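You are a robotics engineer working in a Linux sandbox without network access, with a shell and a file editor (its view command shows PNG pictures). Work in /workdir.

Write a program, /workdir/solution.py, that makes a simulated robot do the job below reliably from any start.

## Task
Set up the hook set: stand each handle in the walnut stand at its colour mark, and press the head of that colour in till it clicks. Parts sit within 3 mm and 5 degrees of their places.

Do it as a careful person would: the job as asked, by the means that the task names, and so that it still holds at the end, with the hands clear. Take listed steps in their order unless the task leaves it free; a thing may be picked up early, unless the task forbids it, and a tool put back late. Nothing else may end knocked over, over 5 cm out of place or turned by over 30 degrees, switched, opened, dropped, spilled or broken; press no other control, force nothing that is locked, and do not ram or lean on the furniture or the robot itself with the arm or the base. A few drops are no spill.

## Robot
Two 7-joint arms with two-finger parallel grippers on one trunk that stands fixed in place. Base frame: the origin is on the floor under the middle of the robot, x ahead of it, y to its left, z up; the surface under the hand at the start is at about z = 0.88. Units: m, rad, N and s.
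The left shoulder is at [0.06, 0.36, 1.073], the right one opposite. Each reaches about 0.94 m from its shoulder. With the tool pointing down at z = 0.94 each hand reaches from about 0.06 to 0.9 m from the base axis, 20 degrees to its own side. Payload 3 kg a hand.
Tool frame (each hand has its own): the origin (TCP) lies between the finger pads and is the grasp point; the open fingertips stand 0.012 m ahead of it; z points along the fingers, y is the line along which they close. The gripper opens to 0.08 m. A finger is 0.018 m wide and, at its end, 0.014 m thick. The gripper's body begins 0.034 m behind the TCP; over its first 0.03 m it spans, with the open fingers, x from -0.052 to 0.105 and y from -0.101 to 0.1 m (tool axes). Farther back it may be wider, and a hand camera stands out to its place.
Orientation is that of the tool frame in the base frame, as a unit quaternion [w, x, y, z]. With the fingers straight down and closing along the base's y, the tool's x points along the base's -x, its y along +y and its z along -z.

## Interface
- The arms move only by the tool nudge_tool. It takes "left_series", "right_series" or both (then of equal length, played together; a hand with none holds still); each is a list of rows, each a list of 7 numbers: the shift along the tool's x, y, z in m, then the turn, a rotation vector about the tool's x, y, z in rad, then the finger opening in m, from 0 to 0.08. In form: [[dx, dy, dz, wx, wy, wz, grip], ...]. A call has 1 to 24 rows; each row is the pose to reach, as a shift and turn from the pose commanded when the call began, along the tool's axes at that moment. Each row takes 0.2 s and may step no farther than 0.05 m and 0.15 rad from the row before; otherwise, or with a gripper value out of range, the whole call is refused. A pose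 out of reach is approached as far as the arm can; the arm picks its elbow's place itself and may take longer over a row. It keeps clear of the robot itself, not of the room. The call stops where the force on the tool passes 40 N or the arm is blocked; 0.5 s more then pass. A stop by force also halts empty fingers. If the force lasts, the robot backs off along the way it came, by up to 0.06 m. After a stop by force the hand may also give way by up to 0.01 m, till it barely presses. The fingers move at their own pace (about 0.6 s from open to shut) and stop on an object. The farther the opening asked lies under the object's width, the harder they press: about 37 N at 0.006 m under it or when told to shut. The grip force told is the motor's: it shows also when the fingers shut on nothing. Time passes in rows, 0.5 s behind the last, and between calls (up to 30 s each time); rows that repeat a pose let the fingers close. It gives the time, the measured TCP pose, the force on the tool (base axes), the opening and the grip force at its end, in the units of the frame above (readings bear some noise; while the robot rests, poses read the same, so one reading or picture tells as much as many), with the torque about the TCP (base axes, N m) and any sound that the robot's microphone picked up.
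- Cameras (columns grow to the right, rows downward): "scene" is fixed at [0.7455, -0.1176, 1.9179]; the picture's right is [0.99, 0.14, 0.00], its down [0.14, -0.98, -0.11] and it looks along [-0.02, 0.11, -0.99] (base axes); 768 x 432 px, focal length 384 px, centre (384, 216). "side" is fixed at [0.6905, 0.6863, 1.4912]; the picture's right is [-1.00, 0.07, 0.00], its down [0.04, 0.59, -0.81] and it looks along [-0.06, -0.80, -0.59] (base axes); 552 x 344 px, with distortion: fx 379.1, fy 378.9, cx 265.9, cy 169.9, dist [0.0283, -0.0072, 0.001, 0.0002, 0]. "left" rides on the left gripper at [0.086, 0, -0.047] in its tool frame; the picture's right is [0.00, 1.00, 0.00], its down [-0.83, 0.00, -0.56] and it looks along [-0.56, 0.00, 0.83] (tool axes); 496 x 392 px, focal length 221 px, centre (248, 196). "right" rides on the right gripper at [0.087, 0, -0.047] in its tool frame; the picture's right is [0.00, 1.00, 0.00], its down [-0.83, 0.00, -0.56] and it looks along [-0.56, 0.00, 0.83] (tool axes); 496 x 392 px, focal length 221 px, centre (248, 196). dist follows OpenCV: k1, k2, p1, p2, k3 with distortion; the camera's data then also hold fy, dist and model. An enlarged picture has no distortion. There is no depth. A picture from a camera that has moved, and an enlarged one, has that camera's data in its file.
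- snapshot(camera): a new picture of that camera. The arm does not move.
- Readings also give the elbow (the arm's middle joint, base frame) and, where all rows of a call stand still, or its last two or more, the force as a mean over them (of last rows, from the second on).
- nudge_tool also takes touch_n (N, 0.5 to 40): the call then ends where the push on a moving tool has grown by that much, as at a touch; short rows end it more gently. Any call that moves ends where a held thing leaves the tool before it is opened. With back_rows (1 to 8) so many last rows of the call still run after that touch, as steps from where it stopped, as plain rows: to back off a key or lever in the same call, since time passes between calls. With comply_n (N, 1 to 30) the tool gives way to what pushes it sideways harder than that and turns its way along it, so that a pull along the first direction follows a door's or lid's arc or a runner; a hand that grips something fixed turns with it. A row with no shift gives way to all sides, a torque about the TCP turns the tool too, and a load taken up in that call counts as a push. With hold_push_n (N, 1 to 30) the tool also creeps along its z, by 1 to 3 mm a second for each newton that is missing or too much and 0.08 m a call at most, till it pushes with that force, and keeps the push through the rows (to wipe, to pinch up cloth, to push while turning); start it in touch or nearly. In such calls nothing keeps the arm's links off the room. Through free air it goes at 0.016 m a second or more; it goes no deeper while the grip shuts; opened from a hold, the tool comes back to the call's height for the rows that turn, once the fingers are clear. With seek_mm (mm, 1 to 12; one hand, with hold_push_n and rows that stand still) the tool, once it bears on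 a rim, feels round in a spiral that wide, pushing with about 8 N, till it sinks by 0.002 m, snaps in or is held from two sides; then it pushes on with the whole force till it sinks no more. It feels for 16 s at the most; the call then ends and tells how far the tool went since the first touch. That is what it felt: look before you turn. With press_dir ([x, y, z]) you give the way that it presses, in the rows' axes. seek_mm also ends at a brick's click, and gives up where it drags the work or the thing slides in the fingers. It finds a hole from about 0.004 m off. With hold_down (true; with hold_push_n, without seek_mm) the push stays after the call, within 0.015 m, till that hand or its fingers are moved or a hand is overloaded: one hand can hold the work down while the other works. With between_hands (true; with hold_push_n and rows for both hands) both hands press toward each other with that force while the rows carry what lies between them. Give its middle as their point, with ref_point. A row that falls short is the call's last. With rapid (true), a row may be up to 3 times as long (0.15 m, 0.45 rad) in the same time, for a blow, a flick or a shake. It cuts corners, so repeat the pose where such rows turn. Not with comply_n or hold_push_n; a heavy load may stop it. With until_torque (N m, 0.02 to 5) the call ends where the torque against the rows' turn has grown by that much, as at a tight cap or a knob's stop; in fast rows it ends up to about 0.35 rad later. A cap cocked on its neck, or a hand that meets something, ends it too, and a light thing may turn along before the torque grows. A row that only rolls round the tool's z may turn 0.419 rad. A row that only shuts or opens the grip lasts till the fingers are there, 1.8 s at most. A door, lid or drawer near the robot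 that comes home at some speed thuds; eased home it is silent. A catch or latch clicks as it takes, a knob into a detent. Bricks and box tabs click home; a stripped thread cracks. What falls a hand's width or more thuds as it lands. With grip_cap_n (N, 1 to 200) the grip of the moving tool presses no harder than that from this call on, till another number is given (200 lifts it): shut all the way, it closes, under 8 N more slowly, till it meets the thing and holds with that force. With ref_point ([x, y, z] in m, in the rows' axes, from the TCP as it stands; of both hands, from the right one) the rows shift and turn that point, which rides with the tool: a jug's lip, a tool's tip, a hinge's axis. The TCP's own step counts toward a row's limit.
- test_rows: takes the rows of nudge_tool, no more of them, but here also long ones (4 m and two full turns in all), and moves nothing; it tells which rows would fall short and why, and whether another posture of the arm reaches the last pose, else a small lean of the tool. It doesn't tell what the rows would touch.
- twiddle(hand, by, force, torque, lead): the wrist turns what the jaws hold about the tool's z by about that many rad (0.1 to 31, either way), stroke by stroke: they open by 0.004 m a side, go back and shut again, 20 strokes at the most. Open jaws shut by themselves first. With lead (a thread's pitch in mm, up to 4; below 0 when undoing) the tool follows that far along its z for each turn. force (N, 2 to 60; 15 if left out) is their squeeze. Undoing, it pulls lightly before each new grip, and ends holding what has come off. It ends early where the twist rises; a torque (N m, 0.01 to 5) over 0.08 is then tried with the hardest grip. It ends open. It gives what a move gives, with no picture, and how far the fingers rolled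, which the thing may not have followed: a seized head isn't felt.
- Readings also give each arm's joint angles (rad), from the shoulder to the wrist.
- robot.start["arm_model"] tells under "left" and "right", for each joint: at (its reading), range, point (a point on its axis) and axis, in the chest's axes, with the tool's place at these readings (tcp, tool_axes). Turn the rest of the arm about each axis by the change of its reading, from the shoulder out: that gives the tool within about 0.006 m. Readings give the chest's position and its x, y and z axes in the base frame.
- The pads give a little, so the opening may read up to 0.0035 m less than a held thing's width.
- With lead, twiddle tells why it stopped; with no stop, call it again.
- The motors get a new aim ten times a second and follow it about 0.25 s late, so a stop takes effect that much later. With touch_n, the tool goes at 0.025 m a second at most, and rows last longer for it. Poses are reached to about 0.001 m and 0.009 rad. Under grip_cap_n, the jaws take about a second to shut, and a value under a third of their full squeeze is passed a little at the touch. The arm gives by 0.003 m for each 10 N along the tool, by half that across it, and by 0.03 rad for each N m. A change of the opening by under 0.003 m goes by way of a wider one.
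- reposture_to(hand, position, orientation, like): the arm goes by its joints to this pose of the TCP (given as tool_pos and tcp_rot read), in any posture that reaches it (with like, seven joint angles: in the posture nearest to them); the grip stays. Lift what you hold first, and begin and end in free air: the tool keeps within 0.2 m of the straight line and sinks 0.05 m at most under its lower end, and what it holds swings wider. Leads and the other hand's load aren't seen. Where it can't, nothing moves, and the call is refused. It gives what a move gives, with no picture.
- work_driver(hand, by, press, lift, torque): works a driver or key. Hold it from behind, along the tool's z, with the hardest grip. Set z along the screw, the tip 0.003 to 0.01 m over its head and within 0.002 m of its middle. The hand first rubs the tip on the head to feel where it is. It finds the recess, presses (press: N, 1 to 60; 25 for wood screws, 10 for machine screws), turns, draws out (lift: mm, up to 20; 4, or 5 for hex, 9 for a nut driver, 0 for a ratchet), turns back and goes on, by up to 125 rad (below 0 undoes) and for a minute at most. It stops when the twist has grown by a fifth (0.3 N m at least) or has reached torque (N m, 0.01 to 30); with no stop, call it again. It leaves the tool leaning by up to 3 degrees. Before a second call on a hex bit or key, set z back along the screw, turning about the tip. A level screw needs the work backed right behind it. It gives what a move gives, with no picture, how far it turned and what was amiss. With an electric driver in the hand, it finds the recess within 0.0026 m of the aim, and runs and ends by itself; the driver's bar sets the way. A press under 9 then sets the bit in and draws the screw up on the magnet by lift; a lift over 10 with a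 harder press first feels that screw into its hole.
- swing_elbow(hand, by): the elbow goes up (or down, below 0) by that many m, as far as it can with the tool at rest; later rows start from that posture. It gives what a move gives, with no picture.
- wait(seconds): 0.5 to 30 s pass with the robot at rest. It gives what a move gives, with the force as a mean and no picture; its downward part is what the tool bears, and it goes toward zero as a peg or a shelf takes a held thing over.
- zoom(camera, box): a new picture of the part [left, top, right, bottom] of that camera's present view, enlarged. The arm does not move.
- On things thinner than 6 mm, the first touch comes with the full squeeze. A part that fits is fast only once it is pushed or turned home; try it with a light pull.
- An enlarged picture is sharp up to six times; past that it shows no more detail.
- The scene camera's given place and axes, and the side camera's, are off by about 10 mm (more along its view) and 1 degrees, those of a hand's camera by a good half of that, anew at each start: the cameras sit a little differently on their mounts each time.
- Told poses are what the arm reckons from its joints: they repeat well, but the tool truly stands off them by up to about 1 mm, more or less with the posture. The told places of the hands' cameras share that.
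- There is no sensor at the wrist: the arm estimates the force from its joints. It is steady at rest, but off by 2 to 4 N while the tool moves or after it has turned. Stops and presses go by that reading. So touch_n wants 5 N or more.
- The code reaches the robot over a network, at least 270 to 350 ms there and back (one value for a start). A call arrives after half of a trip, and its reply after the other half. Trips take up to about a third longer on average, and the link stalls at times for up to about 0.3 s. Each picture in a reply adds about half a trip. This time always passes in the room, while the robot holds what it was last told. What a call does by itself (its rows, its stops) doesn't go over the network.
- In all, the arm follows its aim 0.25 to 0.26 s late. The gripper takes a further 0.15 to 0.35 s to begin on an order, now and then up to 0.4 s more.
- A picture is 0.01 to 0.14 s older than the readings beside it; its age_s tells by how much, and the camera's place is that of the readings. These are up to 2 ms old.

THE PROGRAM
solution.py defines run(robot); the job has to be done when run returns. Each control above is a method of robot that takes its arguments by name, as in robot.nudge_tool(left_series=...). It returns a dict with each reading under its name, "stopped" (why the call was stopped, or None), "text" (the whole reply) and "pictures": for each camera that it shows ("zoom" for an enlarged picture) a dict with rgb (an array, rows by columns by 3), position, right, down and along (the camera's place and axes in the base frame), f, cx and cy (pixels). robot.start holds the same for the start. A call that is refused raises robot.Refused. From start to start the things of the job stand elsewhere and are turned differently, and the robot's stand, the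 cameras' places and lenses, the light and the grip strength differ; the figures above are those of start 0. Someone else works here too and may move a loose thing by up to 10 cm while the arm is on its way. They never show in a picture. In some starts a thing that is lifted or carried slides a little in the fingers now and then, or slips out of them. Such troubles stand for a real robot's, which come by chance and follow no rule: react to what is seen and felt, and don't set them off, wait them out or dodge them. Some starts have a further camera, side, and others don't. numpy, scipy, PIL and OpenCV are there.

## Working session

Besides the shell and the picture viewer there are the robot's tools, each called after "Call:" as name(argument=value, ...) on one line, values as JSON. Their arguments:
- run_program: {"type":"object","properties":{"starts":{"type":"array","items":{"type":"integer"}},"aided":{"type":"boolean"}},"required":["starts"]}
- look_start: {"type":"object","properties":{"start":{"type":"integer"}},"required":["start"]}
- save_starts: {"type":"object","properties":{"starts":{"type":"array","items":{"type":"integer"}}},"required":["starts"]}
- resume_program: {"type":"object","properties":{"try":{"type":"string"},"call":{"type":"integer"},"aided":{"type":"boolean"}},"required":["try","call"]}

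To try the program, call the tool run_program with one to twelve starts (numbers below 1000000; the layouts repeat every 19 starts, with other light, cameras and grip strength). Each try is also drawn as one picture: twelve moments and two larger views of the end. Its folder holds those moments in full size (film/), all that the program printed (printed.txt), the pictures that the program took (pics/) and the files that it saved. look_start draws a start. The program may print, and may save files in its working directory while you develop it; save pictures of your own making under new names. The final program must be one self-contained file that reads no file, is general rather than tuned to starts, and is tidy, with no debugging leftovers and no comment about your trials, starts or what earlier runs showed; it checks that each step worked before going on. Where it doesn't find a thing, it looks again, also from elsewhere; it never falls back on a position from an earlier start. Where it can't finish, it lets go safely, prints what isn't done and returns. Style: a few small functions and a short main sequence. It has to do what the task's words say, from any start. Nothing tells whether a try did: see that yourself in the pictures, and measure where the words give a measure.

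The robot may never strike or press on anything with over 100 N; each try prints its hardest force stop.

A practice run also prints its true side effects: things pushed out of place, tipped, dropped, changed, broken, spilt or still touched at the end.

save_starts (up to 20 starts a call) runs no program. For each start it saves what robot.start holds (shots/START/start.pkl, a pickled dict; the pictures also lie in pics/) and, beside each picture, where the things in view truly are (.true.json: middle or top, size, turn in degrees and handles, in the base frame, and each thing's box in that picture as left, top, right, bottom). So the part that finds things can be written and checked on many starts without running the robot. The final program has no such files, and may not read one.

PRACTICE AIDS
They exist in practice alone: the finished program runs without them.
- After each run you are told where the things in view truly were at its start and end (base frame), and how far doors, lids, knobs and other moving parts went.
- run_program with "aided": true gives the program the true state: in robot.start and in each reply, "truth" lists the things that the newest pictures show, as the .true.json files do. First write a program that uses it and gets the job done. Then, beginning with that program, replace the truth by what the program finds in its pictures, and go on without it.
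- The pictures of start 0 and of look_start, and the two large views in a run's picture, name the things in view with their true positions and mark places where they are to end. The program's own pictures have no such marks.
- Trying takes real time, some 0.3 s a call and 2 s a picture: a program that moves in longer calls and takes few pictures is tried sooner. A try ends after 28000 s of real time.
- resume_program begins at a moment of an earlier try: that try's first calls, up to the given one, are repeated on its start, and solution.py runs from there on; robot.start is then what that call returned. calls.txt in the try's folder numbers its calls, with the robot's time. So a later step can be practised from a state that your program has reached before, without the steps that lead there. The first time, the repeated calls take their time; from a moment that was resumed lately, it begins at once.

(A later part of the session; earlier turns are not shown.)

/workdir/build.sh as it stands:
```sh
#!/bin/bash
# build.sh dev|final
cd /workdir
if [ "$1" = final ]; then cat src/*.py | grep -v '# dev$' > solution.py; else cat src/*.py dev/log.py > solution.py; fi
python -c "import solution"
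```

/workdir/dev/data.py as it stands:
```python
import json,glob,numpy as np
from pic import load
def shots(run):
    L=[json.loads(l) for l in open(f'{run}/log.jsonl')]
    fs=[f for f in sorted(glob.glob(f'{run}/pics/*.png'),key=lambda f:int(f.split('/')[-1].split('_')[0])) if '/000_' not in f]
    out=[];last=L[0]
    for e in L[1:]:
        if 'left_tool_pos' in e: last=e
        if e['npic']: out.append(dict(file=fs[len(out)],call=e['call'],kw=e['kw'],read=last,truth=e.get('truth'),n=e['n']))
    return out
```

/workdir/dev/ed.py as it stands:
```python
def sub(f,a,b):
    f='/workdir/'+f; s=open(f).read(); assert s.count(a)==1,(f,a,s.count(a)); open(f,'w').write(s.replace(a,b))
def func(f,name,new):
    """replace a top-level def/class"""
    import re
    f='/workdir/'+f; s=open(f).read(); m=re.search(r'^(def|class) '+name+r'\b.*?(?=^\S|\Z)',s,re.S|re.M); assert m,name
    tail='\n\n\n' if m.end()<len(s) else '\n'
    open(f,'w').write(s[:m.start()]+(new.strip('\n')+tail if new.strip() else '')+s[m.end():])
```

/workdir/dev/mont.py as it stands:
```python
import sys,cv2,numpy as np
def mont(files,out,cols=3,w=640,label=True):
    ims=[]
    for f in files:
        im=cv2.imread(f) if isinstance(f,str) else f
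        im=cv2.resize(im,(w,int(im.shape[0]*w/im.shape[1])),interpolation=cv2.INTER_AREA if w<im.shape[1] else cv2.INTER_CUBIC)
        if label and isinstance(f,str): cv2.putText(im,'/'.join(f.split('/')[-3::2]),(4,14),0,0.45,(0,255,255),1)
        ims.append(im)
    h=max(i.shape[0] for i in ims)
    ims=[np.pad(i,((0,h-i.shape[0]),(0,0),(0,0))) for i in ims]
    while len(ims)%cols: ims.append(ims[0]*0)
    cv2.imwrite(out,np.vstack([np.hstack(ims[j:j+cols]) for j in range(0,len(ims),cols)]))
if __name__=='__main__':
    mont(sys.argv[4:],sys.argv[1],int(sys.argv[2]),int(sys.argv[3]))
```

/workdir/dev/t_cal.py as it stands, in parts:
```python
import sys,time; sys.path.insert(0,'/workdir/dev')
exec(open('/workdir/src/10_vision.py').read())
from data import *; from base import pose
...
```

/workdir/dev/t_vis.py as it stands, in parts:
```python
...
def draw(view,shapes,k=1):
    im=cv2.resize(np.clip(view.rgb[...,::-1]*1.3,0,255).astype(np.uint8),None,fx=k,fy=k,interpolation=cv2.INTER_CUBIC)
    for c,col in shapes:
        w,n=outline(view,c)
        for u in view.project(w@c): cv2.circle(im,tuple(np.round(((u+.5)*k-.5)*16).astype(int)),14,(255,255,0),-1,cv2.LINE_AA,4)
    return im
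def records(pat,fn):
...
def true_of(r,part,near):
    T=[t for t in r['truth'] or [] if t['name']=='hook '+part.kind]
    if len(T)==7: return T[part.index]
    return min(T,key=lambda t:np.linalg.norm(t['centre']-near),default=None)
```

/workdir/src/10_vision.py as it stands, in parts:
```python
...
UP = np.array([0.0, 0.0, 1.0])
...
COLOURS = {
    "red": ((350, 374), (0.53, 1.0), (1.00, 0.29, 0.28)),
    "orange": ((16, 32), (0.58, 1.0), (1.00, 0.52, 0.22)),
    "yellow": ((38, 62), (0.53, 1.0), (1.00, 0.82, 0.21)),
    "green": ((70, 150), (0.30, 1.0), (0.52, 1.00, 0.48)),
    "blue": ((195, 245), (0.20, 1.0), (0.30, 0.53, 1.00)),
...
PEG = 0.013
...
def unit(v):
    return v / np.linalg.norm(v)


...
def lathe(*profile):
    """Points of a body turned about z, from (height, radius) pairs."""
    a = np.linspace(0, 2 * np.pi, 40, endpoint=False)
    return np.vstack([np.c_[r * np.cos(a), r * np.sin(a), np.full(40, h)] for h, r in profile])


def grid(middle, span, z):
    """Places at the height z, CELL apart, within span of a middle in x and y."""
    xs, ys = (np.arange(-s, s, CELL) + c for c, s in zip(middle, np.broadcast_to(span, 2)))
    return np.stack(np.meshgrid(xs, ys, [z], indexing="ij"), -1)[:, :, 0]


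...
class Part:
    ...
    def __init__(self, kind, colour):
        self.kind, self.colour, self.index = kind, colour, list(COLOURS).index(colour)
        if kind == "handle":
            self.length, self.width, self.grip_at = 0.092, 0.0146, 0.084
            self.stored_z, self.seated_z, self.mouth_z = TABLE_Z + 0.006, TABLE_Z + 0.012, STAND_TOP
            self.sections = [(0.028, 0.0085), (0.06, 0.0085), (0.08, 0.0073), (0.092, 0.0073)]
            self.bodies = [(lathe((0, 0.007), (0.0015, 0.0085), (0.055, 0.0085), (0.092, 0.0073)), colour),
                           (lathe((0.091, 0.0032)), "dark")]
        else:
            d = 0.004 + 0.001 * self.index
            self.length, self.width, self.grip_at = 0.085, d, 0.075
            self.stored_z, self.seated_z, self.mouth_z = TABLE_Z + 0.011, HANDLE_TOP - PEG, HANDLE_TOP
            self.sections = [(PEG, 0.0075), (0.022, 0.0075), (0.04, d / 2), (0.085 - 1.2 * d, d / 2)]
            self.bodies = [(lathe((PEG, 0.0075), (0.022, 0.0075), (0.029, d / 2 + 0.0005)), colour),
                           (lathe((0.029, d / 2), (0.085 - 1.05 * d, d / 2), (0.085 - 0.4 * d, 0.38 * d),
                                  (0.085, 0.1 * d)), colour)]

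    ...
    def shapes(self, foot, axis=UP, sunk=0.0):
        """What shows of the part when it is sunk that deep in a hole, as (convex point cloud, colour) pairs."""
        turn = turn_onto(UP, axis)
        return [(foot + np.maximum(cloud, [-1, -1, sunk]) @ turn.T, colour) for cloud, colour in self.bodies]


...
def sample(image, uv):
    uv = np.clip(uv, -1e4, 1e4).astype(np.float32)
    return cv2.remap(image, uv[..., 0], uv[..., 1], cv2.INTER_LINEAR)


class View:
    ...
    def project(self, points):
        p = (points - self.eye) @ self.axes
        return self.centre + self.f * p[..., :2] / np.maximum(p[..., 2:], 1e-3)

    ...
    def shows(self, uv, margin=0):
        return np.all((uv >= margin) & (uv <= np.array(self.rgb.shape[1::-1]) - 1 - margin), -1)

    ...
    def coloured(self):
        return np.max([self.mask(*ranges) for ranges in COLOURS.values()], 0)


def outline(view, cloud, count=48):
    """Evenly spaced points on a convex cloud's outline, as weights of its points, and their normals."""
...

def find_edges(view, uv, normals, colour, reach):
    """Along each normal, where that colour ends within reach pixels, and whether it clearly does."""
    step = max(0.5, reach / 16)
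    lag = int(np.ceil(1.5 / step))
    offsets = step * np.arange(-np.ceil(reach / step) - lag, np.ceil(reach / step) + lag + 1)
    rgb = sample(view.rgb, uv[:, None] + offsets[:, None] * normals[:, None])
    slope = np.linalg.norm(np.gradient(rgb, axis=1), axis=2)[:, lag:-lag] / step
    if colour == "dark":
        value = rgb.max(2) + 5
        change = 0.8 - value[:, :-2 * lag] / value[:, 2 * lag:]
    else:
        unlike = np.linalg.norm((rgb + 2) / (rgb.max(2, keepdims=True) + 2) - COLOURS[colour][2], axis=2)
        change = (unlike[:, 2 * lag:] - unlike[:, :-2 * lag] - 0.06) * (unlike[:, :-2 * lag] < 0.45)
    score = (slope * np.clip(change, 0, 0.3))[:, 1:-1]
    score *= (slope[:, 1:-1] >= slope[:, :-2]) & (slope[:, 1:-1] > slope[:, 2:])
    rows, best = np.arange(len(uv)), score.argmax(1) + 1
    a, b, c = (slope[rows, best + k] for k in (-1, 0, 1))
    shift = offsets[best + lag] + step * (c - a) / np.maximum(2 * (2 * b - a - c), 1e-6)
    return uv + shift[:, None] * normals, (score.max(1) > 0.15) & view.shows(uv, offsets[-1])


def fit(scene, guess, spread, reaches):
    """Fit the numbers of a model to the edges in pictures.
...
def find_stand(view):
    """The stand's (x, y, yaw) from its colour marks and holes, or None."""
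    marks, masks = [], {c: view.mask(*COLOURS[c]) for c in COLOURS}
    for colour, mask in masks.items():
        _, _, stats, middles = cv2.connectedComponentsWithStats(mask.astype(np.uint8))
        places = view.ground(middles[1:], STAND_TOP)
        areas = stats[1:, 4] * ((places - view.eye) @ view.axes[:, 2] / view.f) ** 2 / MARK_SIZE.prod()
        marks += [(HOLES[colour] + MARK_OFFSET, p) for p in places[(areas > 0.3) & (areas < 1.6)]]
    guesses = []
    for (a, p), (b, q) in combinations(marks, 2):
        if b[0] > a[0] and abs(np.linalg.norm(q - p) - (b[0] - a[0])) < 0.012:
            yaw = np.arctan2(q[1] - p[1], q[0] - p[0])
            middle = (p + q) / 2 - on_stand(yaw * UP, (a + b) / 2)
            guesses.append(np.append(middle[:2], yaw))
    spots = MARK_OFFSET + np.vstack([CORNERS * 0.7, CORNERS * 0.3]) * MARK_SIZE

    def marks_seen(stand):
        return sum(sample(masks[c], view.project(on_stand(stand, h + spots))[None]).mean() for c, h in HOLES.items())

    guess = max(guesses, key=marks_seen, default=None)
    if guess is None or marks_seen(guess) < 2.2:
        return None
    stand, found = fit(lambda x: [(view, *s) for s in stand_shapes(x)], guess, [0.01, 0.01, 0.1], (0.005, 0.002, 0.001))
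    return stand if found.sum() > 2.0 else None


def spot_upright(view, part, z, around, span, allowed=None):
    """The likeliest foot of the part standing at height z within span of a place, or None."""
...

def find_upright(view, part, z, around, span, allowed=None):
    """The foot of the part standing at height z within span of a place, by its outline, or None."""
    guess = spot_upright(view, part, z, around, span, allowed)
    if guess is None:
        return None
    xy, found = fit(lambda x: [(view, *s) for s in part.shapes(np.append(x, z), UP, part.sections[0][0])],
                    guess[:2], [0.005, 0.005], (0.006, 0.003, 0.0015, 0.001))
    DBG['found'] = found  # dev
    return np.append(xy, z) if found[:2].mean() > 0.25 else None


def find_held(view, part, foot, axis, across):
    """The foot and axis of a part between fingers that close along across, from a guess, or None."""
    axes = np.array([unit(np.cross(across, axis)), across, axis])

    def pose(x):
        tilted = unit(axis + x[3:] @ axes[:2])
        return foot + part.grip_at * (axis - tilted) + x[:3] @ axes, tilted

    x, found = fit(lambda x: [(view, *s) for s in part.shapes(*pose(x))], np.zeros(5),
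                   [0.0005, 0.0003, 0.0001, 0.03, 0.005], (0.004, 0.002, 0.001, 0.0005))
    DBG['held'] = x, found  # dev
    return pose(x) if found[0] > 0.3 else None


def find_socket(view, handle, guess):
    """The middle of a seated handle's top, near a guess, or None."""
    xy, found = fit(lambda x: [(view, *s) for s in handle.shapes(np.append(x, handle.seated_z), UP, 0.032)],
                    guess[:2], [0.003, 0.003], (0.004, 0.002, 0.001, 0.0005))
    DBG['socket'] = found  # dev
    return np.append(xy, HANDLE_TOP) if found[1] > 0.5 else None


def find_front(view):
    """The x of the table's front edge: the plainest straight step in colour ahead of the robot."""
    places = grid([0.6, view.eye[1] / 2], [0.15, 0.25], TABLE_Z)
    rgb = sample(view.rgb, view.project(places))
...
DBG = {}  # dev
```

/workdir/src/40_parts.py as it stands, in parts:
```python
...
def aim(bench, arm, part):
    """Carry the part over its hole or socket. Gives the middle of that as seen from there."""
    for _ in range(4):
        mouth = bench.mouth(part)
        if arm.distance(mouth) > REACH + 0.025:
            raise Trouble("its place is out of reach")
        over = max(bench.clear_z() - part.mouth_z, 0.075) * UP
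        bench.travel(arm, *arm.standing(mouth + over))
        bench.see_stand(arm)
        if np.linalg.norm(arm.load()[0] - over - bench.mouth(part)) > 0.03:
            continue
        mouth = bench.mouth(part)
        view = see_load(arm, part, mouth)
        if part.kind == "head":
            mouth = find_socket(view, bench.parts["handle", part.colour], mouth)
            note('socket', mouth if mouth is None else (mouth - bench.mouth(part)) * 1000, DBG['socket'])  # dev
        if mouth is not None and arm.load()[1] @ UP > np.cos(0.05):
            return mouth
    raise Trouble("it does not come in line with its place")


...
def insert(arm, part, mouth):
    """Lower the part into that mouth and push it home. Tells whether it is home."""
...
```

```bash
cd /workdir && cat > dev/t_collar.py <<'E'
from t_vis import *
R=[r for r in records('011*','find_held') if r['args'][0].kind=='head']
ims=[]
for r in R[:36:2]:
    v=r['view']; p,foot,axis,ac=r['args']; q=r['res'] or (foot,axis)
    c=v.project(q[0]+0.02*q[1]); k=4
    a=draw(v,p.shapes(*q),k); ims.append(cv2.getRectSubPix(a,(290,400),tuple(map(float,(c+.5)*k))))
while len(ims)%6: ims.append(ims[0]*0)
cv2.imwrite('/tmp/a.png',np.vstack([np.hstack(ims[j:j+6]) for j in range(0,12,6)]))
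E
cd dev && python t_collar.py; cd ..; python dev/mont.py /tmp/b.png 2 700 runs/009_start0/pics/*zoom.png
```

```text
(no output)
```

View /tmp/a.png

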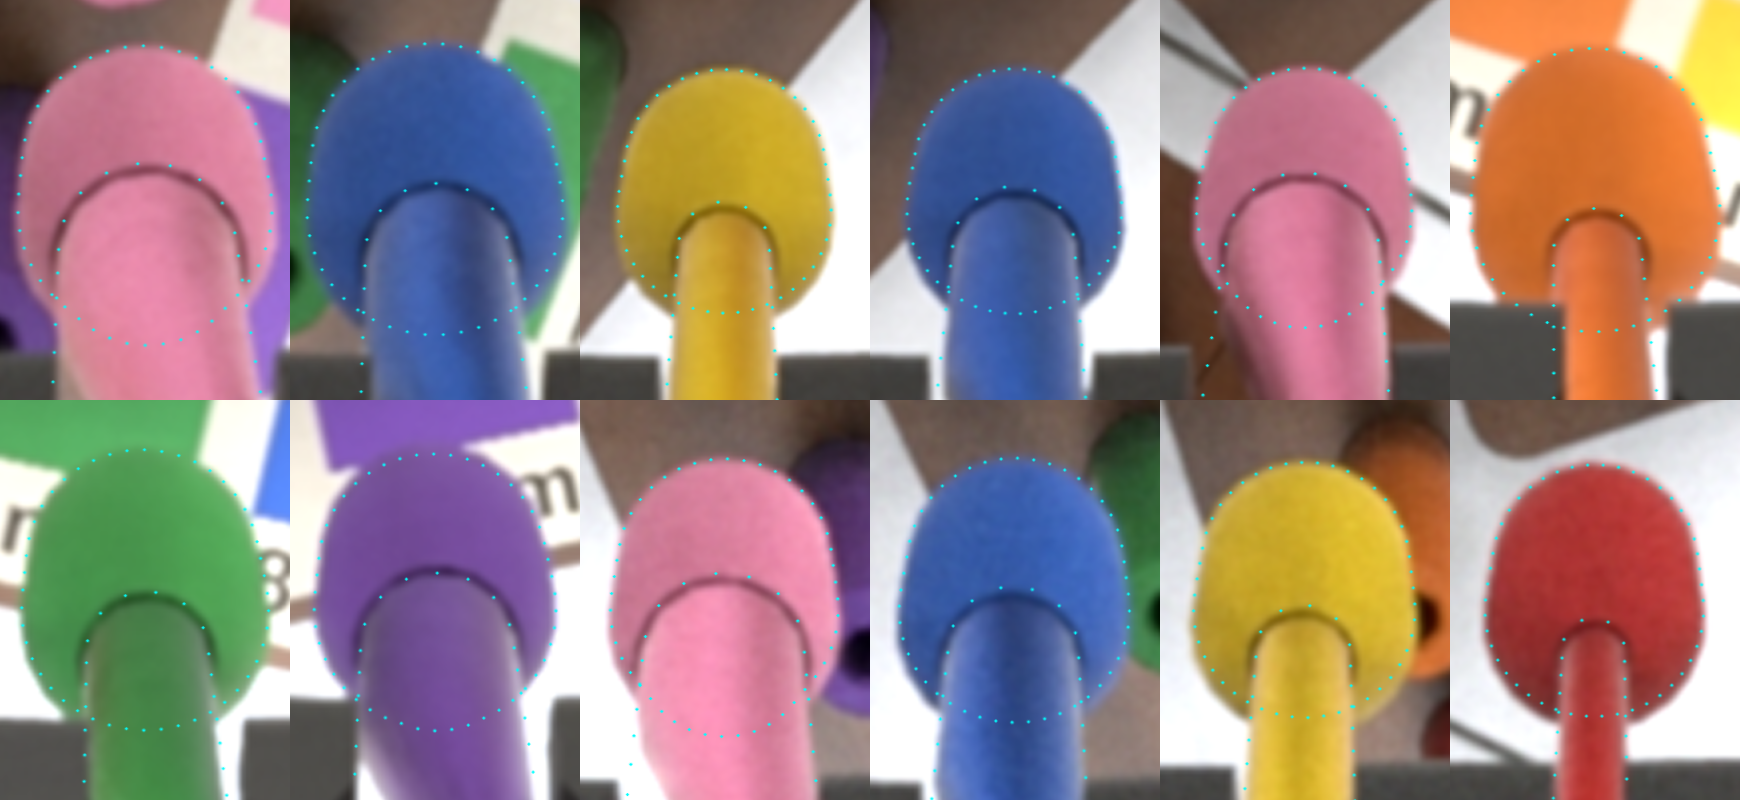

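```bash
cd /workdir/dev && cat > t_collar2.py <<'E'
from t_vis import *
R=[r for r in records('011*','find_held')]
out=[]
for r in R:
    v=r['view']; p,foot,axis,ac=r['args']
    if p.kind!='head': continue
    d=p.width
    def sc(x):
        return [(v,foot+[x[0],x[1],0]+lathe((.013,x[2]),(x[4],x[3]),(.029,d/2+.0005)),p.colour)]
    x,f=fit(sc,[0,0,.0075,.0075,.024],[.002,.002,.001,.001,.003],(.003,.0015,.0007,.0005))
    # tip: farthest coloured pixel along the axis
    top=foot+[x[0]*0,x[1]*0,0]; hs=np.linspace(.07,.11,401); m=sample(v.coloured,v.project(top+hs[:,None]*axis)[None]+np.array([[[k,0]] for k in range(-12,13,2)])).max(0)
    end=hs[np.argmax((m<.5)&(hs>.08))]
    w,n=outline(v,p.shapes(foot,axis)[1][0],200); mv=v.project(w@p.shapes(foot,axis)[1][0])[:,1].max(); ev=v.project(top+end*axis)[1]
    out.append([p.index,*x[2:]*1000,f[0],(ev-mv)/v.f*92]); 
out=np.array(out); print(np.median(out,0),out.std(0))
for k in range(7): print(k,np.median(out[out[:,0]==k],0).round(2),out[out[:,0]==k,-1].round(1))
print(out[:,2].round(2))
out=[]
for r in R:
    v=r['view']; p,foot,axis,ac=r['args']
    if p.kind!='handle' or 'start7' in r['id']: continue
    def sc(x):
        return [(v,np.vstack([foot+[x[0],x[1],0]+lathe((0,x[4]-.0015),(.0015,x[4])),foot+[.4*x[0]+.6*x[2],.4*x[1]+.6*x[3],0]+lathe((.055,x[4])),foot+[x[2],x[3],0]+lathe((.092,x[5]))]),p.colour),(v,foot+[x[2],x[3],0]+lathe((x[7],x[6])),'dark')]
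    x,f=fit(sc,[0,0,0,0,.0085,.0073,.0032,.091],[.002]*4+[.001]*4,(.003,.0015,.0007,.0005)); out.append([*x[4:]*1000,*f])
out=np.array(out); print(np.median(out,0),out.std(0))
E
python t_collar2.py
```

```text
[ 3.5     7.4863  7.4589 25.107   0.7708  0.4085] [1.9519 0.1254 0.1137 1.3027 0.0855 9.1982]
0 [ 0.    7.35  7.41 25.36  0.83  0.71] [ 0.4 20.7  0.7]
1 [ 1.    7.42  7.43 25.08  0.76  0.25] [-1.2  0.3  0.6  0.2]
2 [ 2.    7.47  7.5  24.98  0.85  0.41] [-0.7  0.9  1.  -0.1]
3 [ 3.    7.37  7.39 25.48  0.76  0.15] [ 0.1  0.3 -0.5  0.2]
4 [ 4.    7.51  7.5  24.59  0.71 16.14] [ 0.1 25.3  0.5 20.4 16.1]
5 [ 5.    7.49  7.43 25.36  0.79  0.7 ] [ 0.1 25.4  0.7  0.1 15.5]
6 [ 6.    7.5   7.49 25.18  0.75  0.39] [-0.2 24.5  0.4  0.2 15.4]
[7.61 7.31 7.61 7.46 7.53 7.39 7.46 7.38 7.49 7.39 7.4  7.5  7.38 7.49 7.47 7.41 7.49 7.56 7.54 7.38 7.45 6.95 7.41 7.44 7.45 7.51 7.41 7.5  7.43 7.47]
[ 8.4979  7.4421  3.1203 91.7462  0.6458  0.9688] [0.1243 0.1596 0.0282 0.2547 0.0886 0.0517]
```

```bash
cd /workdir && python - <<'E'
import sys; sys.path.insert(0,'dev')
from ed import *
V='src/10_vision.py'
sub(V,"(0.055, 0.0085), (0.092, 0.0073)), colour)","(0.055, 0.0085), (0.092, 0.0074)), colour)")
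sub(V,"lathe((0.091, 0.0032))","lathe((0.0917, 0.0031))")
sub(V,"(lathe((PEG, 0.0075), (0.022, 0.0075), (0.029, d / 2 + 0.0005))","(lathe((PEG, 0.0075), (0.025, 0.0075), (0.029, d / 2 + 0.0005))")
sub(V,"(0.085, 0.1 * d))","(0.085, 0.16 * d))")
func(V,'find_edges','''
def contrast(inside, outside, colour):
    """From 0 to 1, how plainly that colour ends between two sets of pixels."""
    if colour == "dark":
        change = 0.8 - (inside.max(-1) + 5) / (outside.max(-1) + 5)
    else:
        within, without = (np.linalg.norm((rgb + 2) / (rgb.max(-1, keepdims=True) + 2) - COLOURS[colour][2], axis=-1)
                           for rgb in (inside, outside))
        change = (without - within - 0.06) * (within < 0.45)
    return np.clip(change / 0.3, 0, 1)


def find_edges(view, uv, normals, colour, reach):
    """Along each normal, where that colour ends within reach pixels, and whether it clearly does."""
    step = max(0.5, reach / 16)
    lag = int(np.ceil(1.5 / step))
    offsets = step * np.arange(-np.ceil(reach / step) - lag, np.ceil(reach / step) + lag + 1)
    rgb = sample(view.rgb, uv[:, None] + offsets[:, None] * normals[:, None])
    slope = np.linalg.norm(np.gradient(rgb, axis=1), axis=2)[:, lag:-lag] / step
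    score = (slope * contrast(rgb[:, :-2 * lag], rgb[:, 2 * lag:], colour))[:, 1:-1]
    score *= (slope[:, 1:-1] >= slope[:, :-2]) & (slope[:, 1:-1] > slope[:, 2:])
    rows, best = np.arange(len(uv)), score.argmax(1) + 1
    a, b, c = (slope[rows, best + k] for k in (-1, 0, 1))
    shift = offsets[best + lag] + step * (c - a) / np.maximum(2 * (2 * b - a - c), 1e-6)
    return uv + shift[:, None] * normals, (score.max(1) > 0.5) & view.shows(uv, offsets[-1])


def plainness(view, shapes, shifts):
    """For each of many small shifts, how plainly the outlines of these shapes show there."""
    score = 0
    for cloud, colour in shapes:
        weights, normals = outline(view, cloud)
        uv = view.project(weights @ cloud + shifts[:, None])
        across = normals * max(1.5, 0.0007 * view.f / np.linalg.norm(cloud[0] - view.eye))
        score += contrast(sample(view.rgb, uv - across), sample(view.rgb, uv + across), colour).mean(1)
    return score / len(shapes)
''')
func(V,'find_upright','''
def fit_upright(view, part, guess):
    """The foot of the part standing within a centimetre of a guess, by its outline, or None."""
    sunk = part.sections[0][0]
    shifts = grid([0, 0], 0.02, 0).reshape(-1, 3) / 2
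    guess = guess + shifts[plainness(view, part.shapes(guess, UP, sunk), shifts).argmax()]
    xy, found = fit(lambda x: [(view, *s) for s in part.shapes(np.append(x, guess[2]), UP, sunk)],
                    guess[:2], [0.003, 0.003], (0.0015, 0.0007))
    DBG['found'] = found  # dev
    return np.append(xy, guess[2]) if found.mean() > 0.3 else None


def find_upright(view, part, z, around, span, allowed=None):
    """The foot of the part standing at height z within span of a place, or None."""
    guess = spot_upright(view, part, z, around, span, allowed)
    return None if guess is None else fit_upright(view, part, guess)
''')
func(V,'find_socket','')
func(V,'find_held','''
def find_held(view, part, foot, axis, across):
    """The foot and axis of a part that may have slid or swung between the fingers since a guess, or None."""
    axes = np.array([unit(np.cross(across, axis)), across, axis])

    def pose(x):
        tilted = unit(axis + x[3:] @ axes[:2])
        return foot + part.grip_at * (axis - tilted) + x[:3] @ axes, tilted

    def scene(x):
        return [(view, *shape) for shape in part.shapes(*pose(x))]

    slides = 0.001 * np.mgrid[-7:8, -1:2, -24:15:2].reshape(3, -1).T
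    swings = np.arange(-0.36, 0.37, 0.02)
    guesses = np.array([[*slide, swing, 0] for swing in swings for slide in slides])
    scores = np.concatenate([plainness(view, part.shapes(*pose(np.array([0, 0, 0, swing, 0]))), slides @ axes)
                             for swing in swings])
    guess = guesses[np.argmax(scores - abs(guesses) @ [8, 8, 1, 0.1, 0])]
    x, found = fit(scene, guess, [0.0005, 0.0005, 0.001, 0.03, 0.005], (0.0015, 0.0007, 0.0005))
    DBG['free'] = x  # dev
    if abs(x[2]) < 0.003:  # the picture tells the height less well than that
        x, found = fit(scene, x * [1, 1, 0, 1, 1], [0.001, 0.0005, 0.00001, 0.03, 0.005], (0.002, 0.001, 0.0005))
    DBG['held'] = x, found  # dev
    return pose(x) if found.mean() > 0.3 else None
''')
sub(V,"marks_seen(guess) < 2.2","marks_seen(guess) < 1.7")
P='src/40_parts.py'
sub(P,'''            mouth = find_socket(view, bench.parts["handle", part.colour], mouth)
''','''            handle = bench.parts["handle", part.colour]
            foot = fit_upright(view, handle, mouth - handle.length * UP)
            mouth = None if foot is None else foot + handle.length * UP
''')
sub(P,"DBG['socket']","DBG['found']")
E
./build.sh dev; cd dev; cat > t_v1.py <<'E'
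from t_vis import *
pat=sys.argv[1]; what=sys.argv[2]
if 'u' in what:
  E={}
  for r in records(pat,'find_upright'):
    p,z,ar,span=r['args'][:4]
    if np.ndim(span): continue
    f=find_upright(r['view'],p,z,ar,span); t=true_of(r,p,ar)
    if f is None or t is None or np.linalg.norm((f-t['centre'])[:2])>.0025 or DBG['found'].mean()<.4: print(r['id'],p,f,t and t['centre'],ar,DBG['spot'],DBG['found'])
    else: E.setdefault(p.kind,[]).append([*(f-t['centre'])[:2]*1000,DBG['spot'],*DBG['found']])
  for k in E: print(k,len(E[k]),np.mean(E[k],0),np.std(E[k],0),np.min(E[k],0))
if 'h' in what:
  E={}; rng=np.random.default_rng(0); t0=time.time(); n=0
  for r in records(pat,'find_held'):
    p,foot,axis,ac=r['args']; q=find_held(r['view'],p,foot,axis,ac); t=true_of(r,p,foot+axis*.045); x,f=DBG['held']; fr=DBG['free']; n+=1
    err=None if q is None else (q[0]+q[1]*p.length/2-t['centre'])*1000
    if q is None or abs(err).max()>2.3 or abs(fr[2])>.003: print(r['id'],p,fr*1000,f,err,t['tilt'])
    if q is None or 'p' not in what: continue
    fw=unit(np.cross(ac,axis)); ax=unit(axis+rng.uniform(-.2,.2)*fw); q2=find_held(r['view'],p,foot+p.grip_at*(axis-ax)+rng.uniform(-.002,.002)*fw+rng.uniform(.006,.018)*axis,ax,ac); n+=1
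    d=(q2[0]-q[0])*1000 if q2 else np.ones(3)*99
    if abs(d@fw)>1.2: print('   perturbed',r['id'],p,d,DBG['held'][1])
    E.setdefault(p.kind,[]).append([*fr*1000,*f,d@fw,d[2]])
  for k in E: print(k,len(E[k]),'\n',np.mean(E[k],0).round(2),'\n',np.std(E[k],0).round(2),'\n',np.min(E[k],0).round(2))
  print((time.time()-t0)/n)
E
python t_v1.py '011*' u & python t_v1.py '011*' hp > /tmp/o; wait; cat /tmp/o
```

```text
011_start1#274 red handle None [0.619, -0.033, 0.936] [ 0.619  -0.0333  0.892 ] 0.6652438 [0.     0.3333]
011_start1#305 green handle None [0.75, -0.016, 0.937] [ 0.75   -0.0164  0.892 ] 0.685594 [0.     0.2917]
011_start1#310 orange handle None [0.663, -0.027, 0.936] [ 0.6627 -0.0271  0.892 ] 0.69869757 [0.     0.4167]
011_start1#367 green handle None [0.75, -0.016, 0.937] [ 0.7512 -0.0157  0.892 ] 0.6834563 [0.2708 0.    ]
011_start1#398 yellow handle None [0.706, -0.022, 0.937] [ 0.7064 -0.0218  0.892 ] 0.66704583 [0.     0.5417]
011_start1#403 yellow handle None [0.706, -0.022, 0.937] [ 0.7064 -0.0218  0.892 ] 0.68495375 [0.     0.5417]
011_start1#434 red handle None [0.619, -0.032, 0.936] [ 0.6193 -0.0334  0.892 ] 0.65476936 [0.     0.2917]
011_start1#439 red handle None [0.619, -0.032, 0.936] [ 0.6193 -0.0334  0.892 ] 0.65595186 [0.2292 0.    ]
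011_start1#444 red handle None [0.619, -0.032, 0.936] [ 0.6193 -0.0334  0.892 ] 0.64775926 [0.25 0.  ]
011_start1#527 red handle None [0.619, -0.032, 0.936] [ 0.6192 -0.0335  0.892 ] 0.67190576 [0.     0.3333]
011_start1#558 green handle None [0.75, -0.016, 0.937] [ 0.7502 -0.0167  0.892 ] 0.6636937 [0.1667 0.1667]
011_start1#615 red handle None [0.619, -0.032, 0.936] [ 0.6192 -0.0332  0.892 ] 0.6512396 [0.2292 0.    ]
011_start2#95 pink handle None [0.664, -0.006, 0.938] [ 0.665  -0.0064  0.892 ] 0.7343617 [0.2083 0.    ]
011_start2#100 pink handle None [0.664, -0.006, 0.938] [ 0.665  -0.0064  0.892 ] 0.720378 [0.2083 0.    ]
011_start2#105 pink handle None [0.664, -0.006, 0.938] [ 0.665  -0.0064  0.892 ] 0.7169296 [0.0208 0.1458]
011_start3#184 orange head [ 0.7465 -0.2494  0.891 ] [0.744, -0.249, 0.933] [ 0.7462 -0.2489  0.891 ] 0.7471706 [0.8542 0.5   ]
011_start4#226 yellow head None [0.678, -0.196, 0.933] [0.6583 0.0275 0.891 ] 0.0 [0.7708 0.3125]
011_start8#197 green handle None [0.709, 0.043, 0.938] [0.7075 0.0423 0.892 ] 0.6148744 [0.0208 0.3333]
handle 84 [0.3823 0.1106 0.6304 0.6287 0.9985] [0.6303 0.5767 0.0336 0.1044 0.0077] [-0.8123 -0.9577  0.5624  0.3333  0.9375]
head 29 [ 0.0401 -0.4961  0.6418  0.7615  0.4001] [1.1154 0.5305 0.1915 0.079  0.1047] [-1.6759 -1.2286  0.3391  0.5833  0.1667]
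011_start1#107 purple handle [-2.2023 -0.0575  2.6079 38.9537 -1.9353] [0.4375 0.6875] [ 0.5222  0.4488 -2.8638] 3
011_start3#220 green head [-0.  0.  0.  0. -0.] [0.2292 0.1875] None 0
011_start3#267 blue head [ 3.7059  0.826  -3.77   39.1494  9.3991] [0.5833 0.1458] [-0.2496 -1.2552 -3.7438] 0
011_start4#188 blue head [ 4.1962  0.6446 -5.1201 33.6624  1.5606] [0.5417 0.25  ] [-2.4629 -1.5354 -5.0061] 0
011_start4#252 orange head [ 4.7434  1.2869 -6.8347 31.1761 12.7489] [0.5208 0.2917] [-3.2267 -2.1144 -6.5143] 0
011_start7#85 green handle [ -1.5492  -0.0571 -17.9073 -82.5597   3.2055] [0.6875 0.875 ] [ 0.9269 -0.4087  0.1225] 5
011_start7#92 green handle [  -4.5977   -0.0422   -8.0022 -141.7584    1.2831] [0.8125 1.    ] [-0.0994  0.2276  0.5746] 8
011_start7#95 green handle [ -2.7026  -0.0922  -6.7826 -40.7107   0.3798] [0.7917 1.    ] [0.0307 0.0125 0.024 ] 2
011_start7#102 green handle [ -1.953   -0.0259  -6.7483 -28.8936  -4.1754] [0.7917 1.    ] [0.5425 0.1813 0.6315] 2
011_start7#108 green handle [ -2.1266   0.0311  -6.7542 -29.4922   0.2678] [0.7708 1.    ] [ 0.2035 -0.1734  0.7881] 2
handle 50 
 [ -0.67  -0.18  -0.77 -11.26  -1.     0.59   0.92  -0.06   0.24] 
 [ 0.86  0.48  3.19 24.25  3.86  0.13  0.14  0.21  0.59] 
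 [  -4.6    -1.11  -17.91 -141.76   -9.45    0.33    0.29   -0.95   -0.57]
head 29 
 [ 1.15  0.07 -1.43 11.42 -0.3   0.71  0.29  0.12 -0.78] 
 [ 1.3   0.69  1.63 11.05  6.46  0.11  0.08  0.29  1.5 ] 
 [ -0.94  -1.14  -6.83 -16.52 -14.54   0.46   0.12  -0.92  -3.37]
0.7428457781953631
```

```bash
cd /workdir/dev; cat > t_show.py <<'E'
from t_vis import *
ims=[]
for a in sys.argv[1:]:
    run,n=a.split('#')
    for r in records(run,'find_upright'):
        if r['src'][0]==int(n) and not np.ndim(r['args'][3]):
            p,z,ar,span=r['args'][:4]; g=spot_upright(r['view'],p,z,ar,span); print(a,(g-ar)*1000); f=find_upright(r['view'],p,z,ar,span)
            im=draw(r['view'],p.shapes(g if f is None else f,UP,p.sections[0][0])); im[::4,::4][r['view'].coloured[::4,::4]>0]=255; ims.append(im)
    for r in records(run,'find_held'):
        if r['src'][0]==int(n):
            p,foot,axis,ac=r['args']; q=find_held(r['view'],*r['args']); ims.append(draw(r['view'],p.shapes(*(q or (foot,axis)))))
ims=[i[:,100:400] for i in ims]
while len(ims)%5 and len(ims)>5: ims.append(ims[0]*0)
cv2.imwrite('/tmp/a.png',np.vstack([np.hstack(ims[j:j+5]) for j in range(0,len(ims),5)]))
E
python t_show.py 011_start1#274 011_start1#305 011_start2#95 011_start8#197 011_start3#184 011_start3#220 011_start3#267 011_start4#188 011_start4#252 011_start1#107
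```

```text
011_start1#274 [ 10. -30.   0.]
011_start1#305 [ 14. -30.   0.]
011_start2#95 [14. 28.  0.]
011_start8#197 [16. 28.  0.]
011_start3#184 [0. 0. 0.]
```

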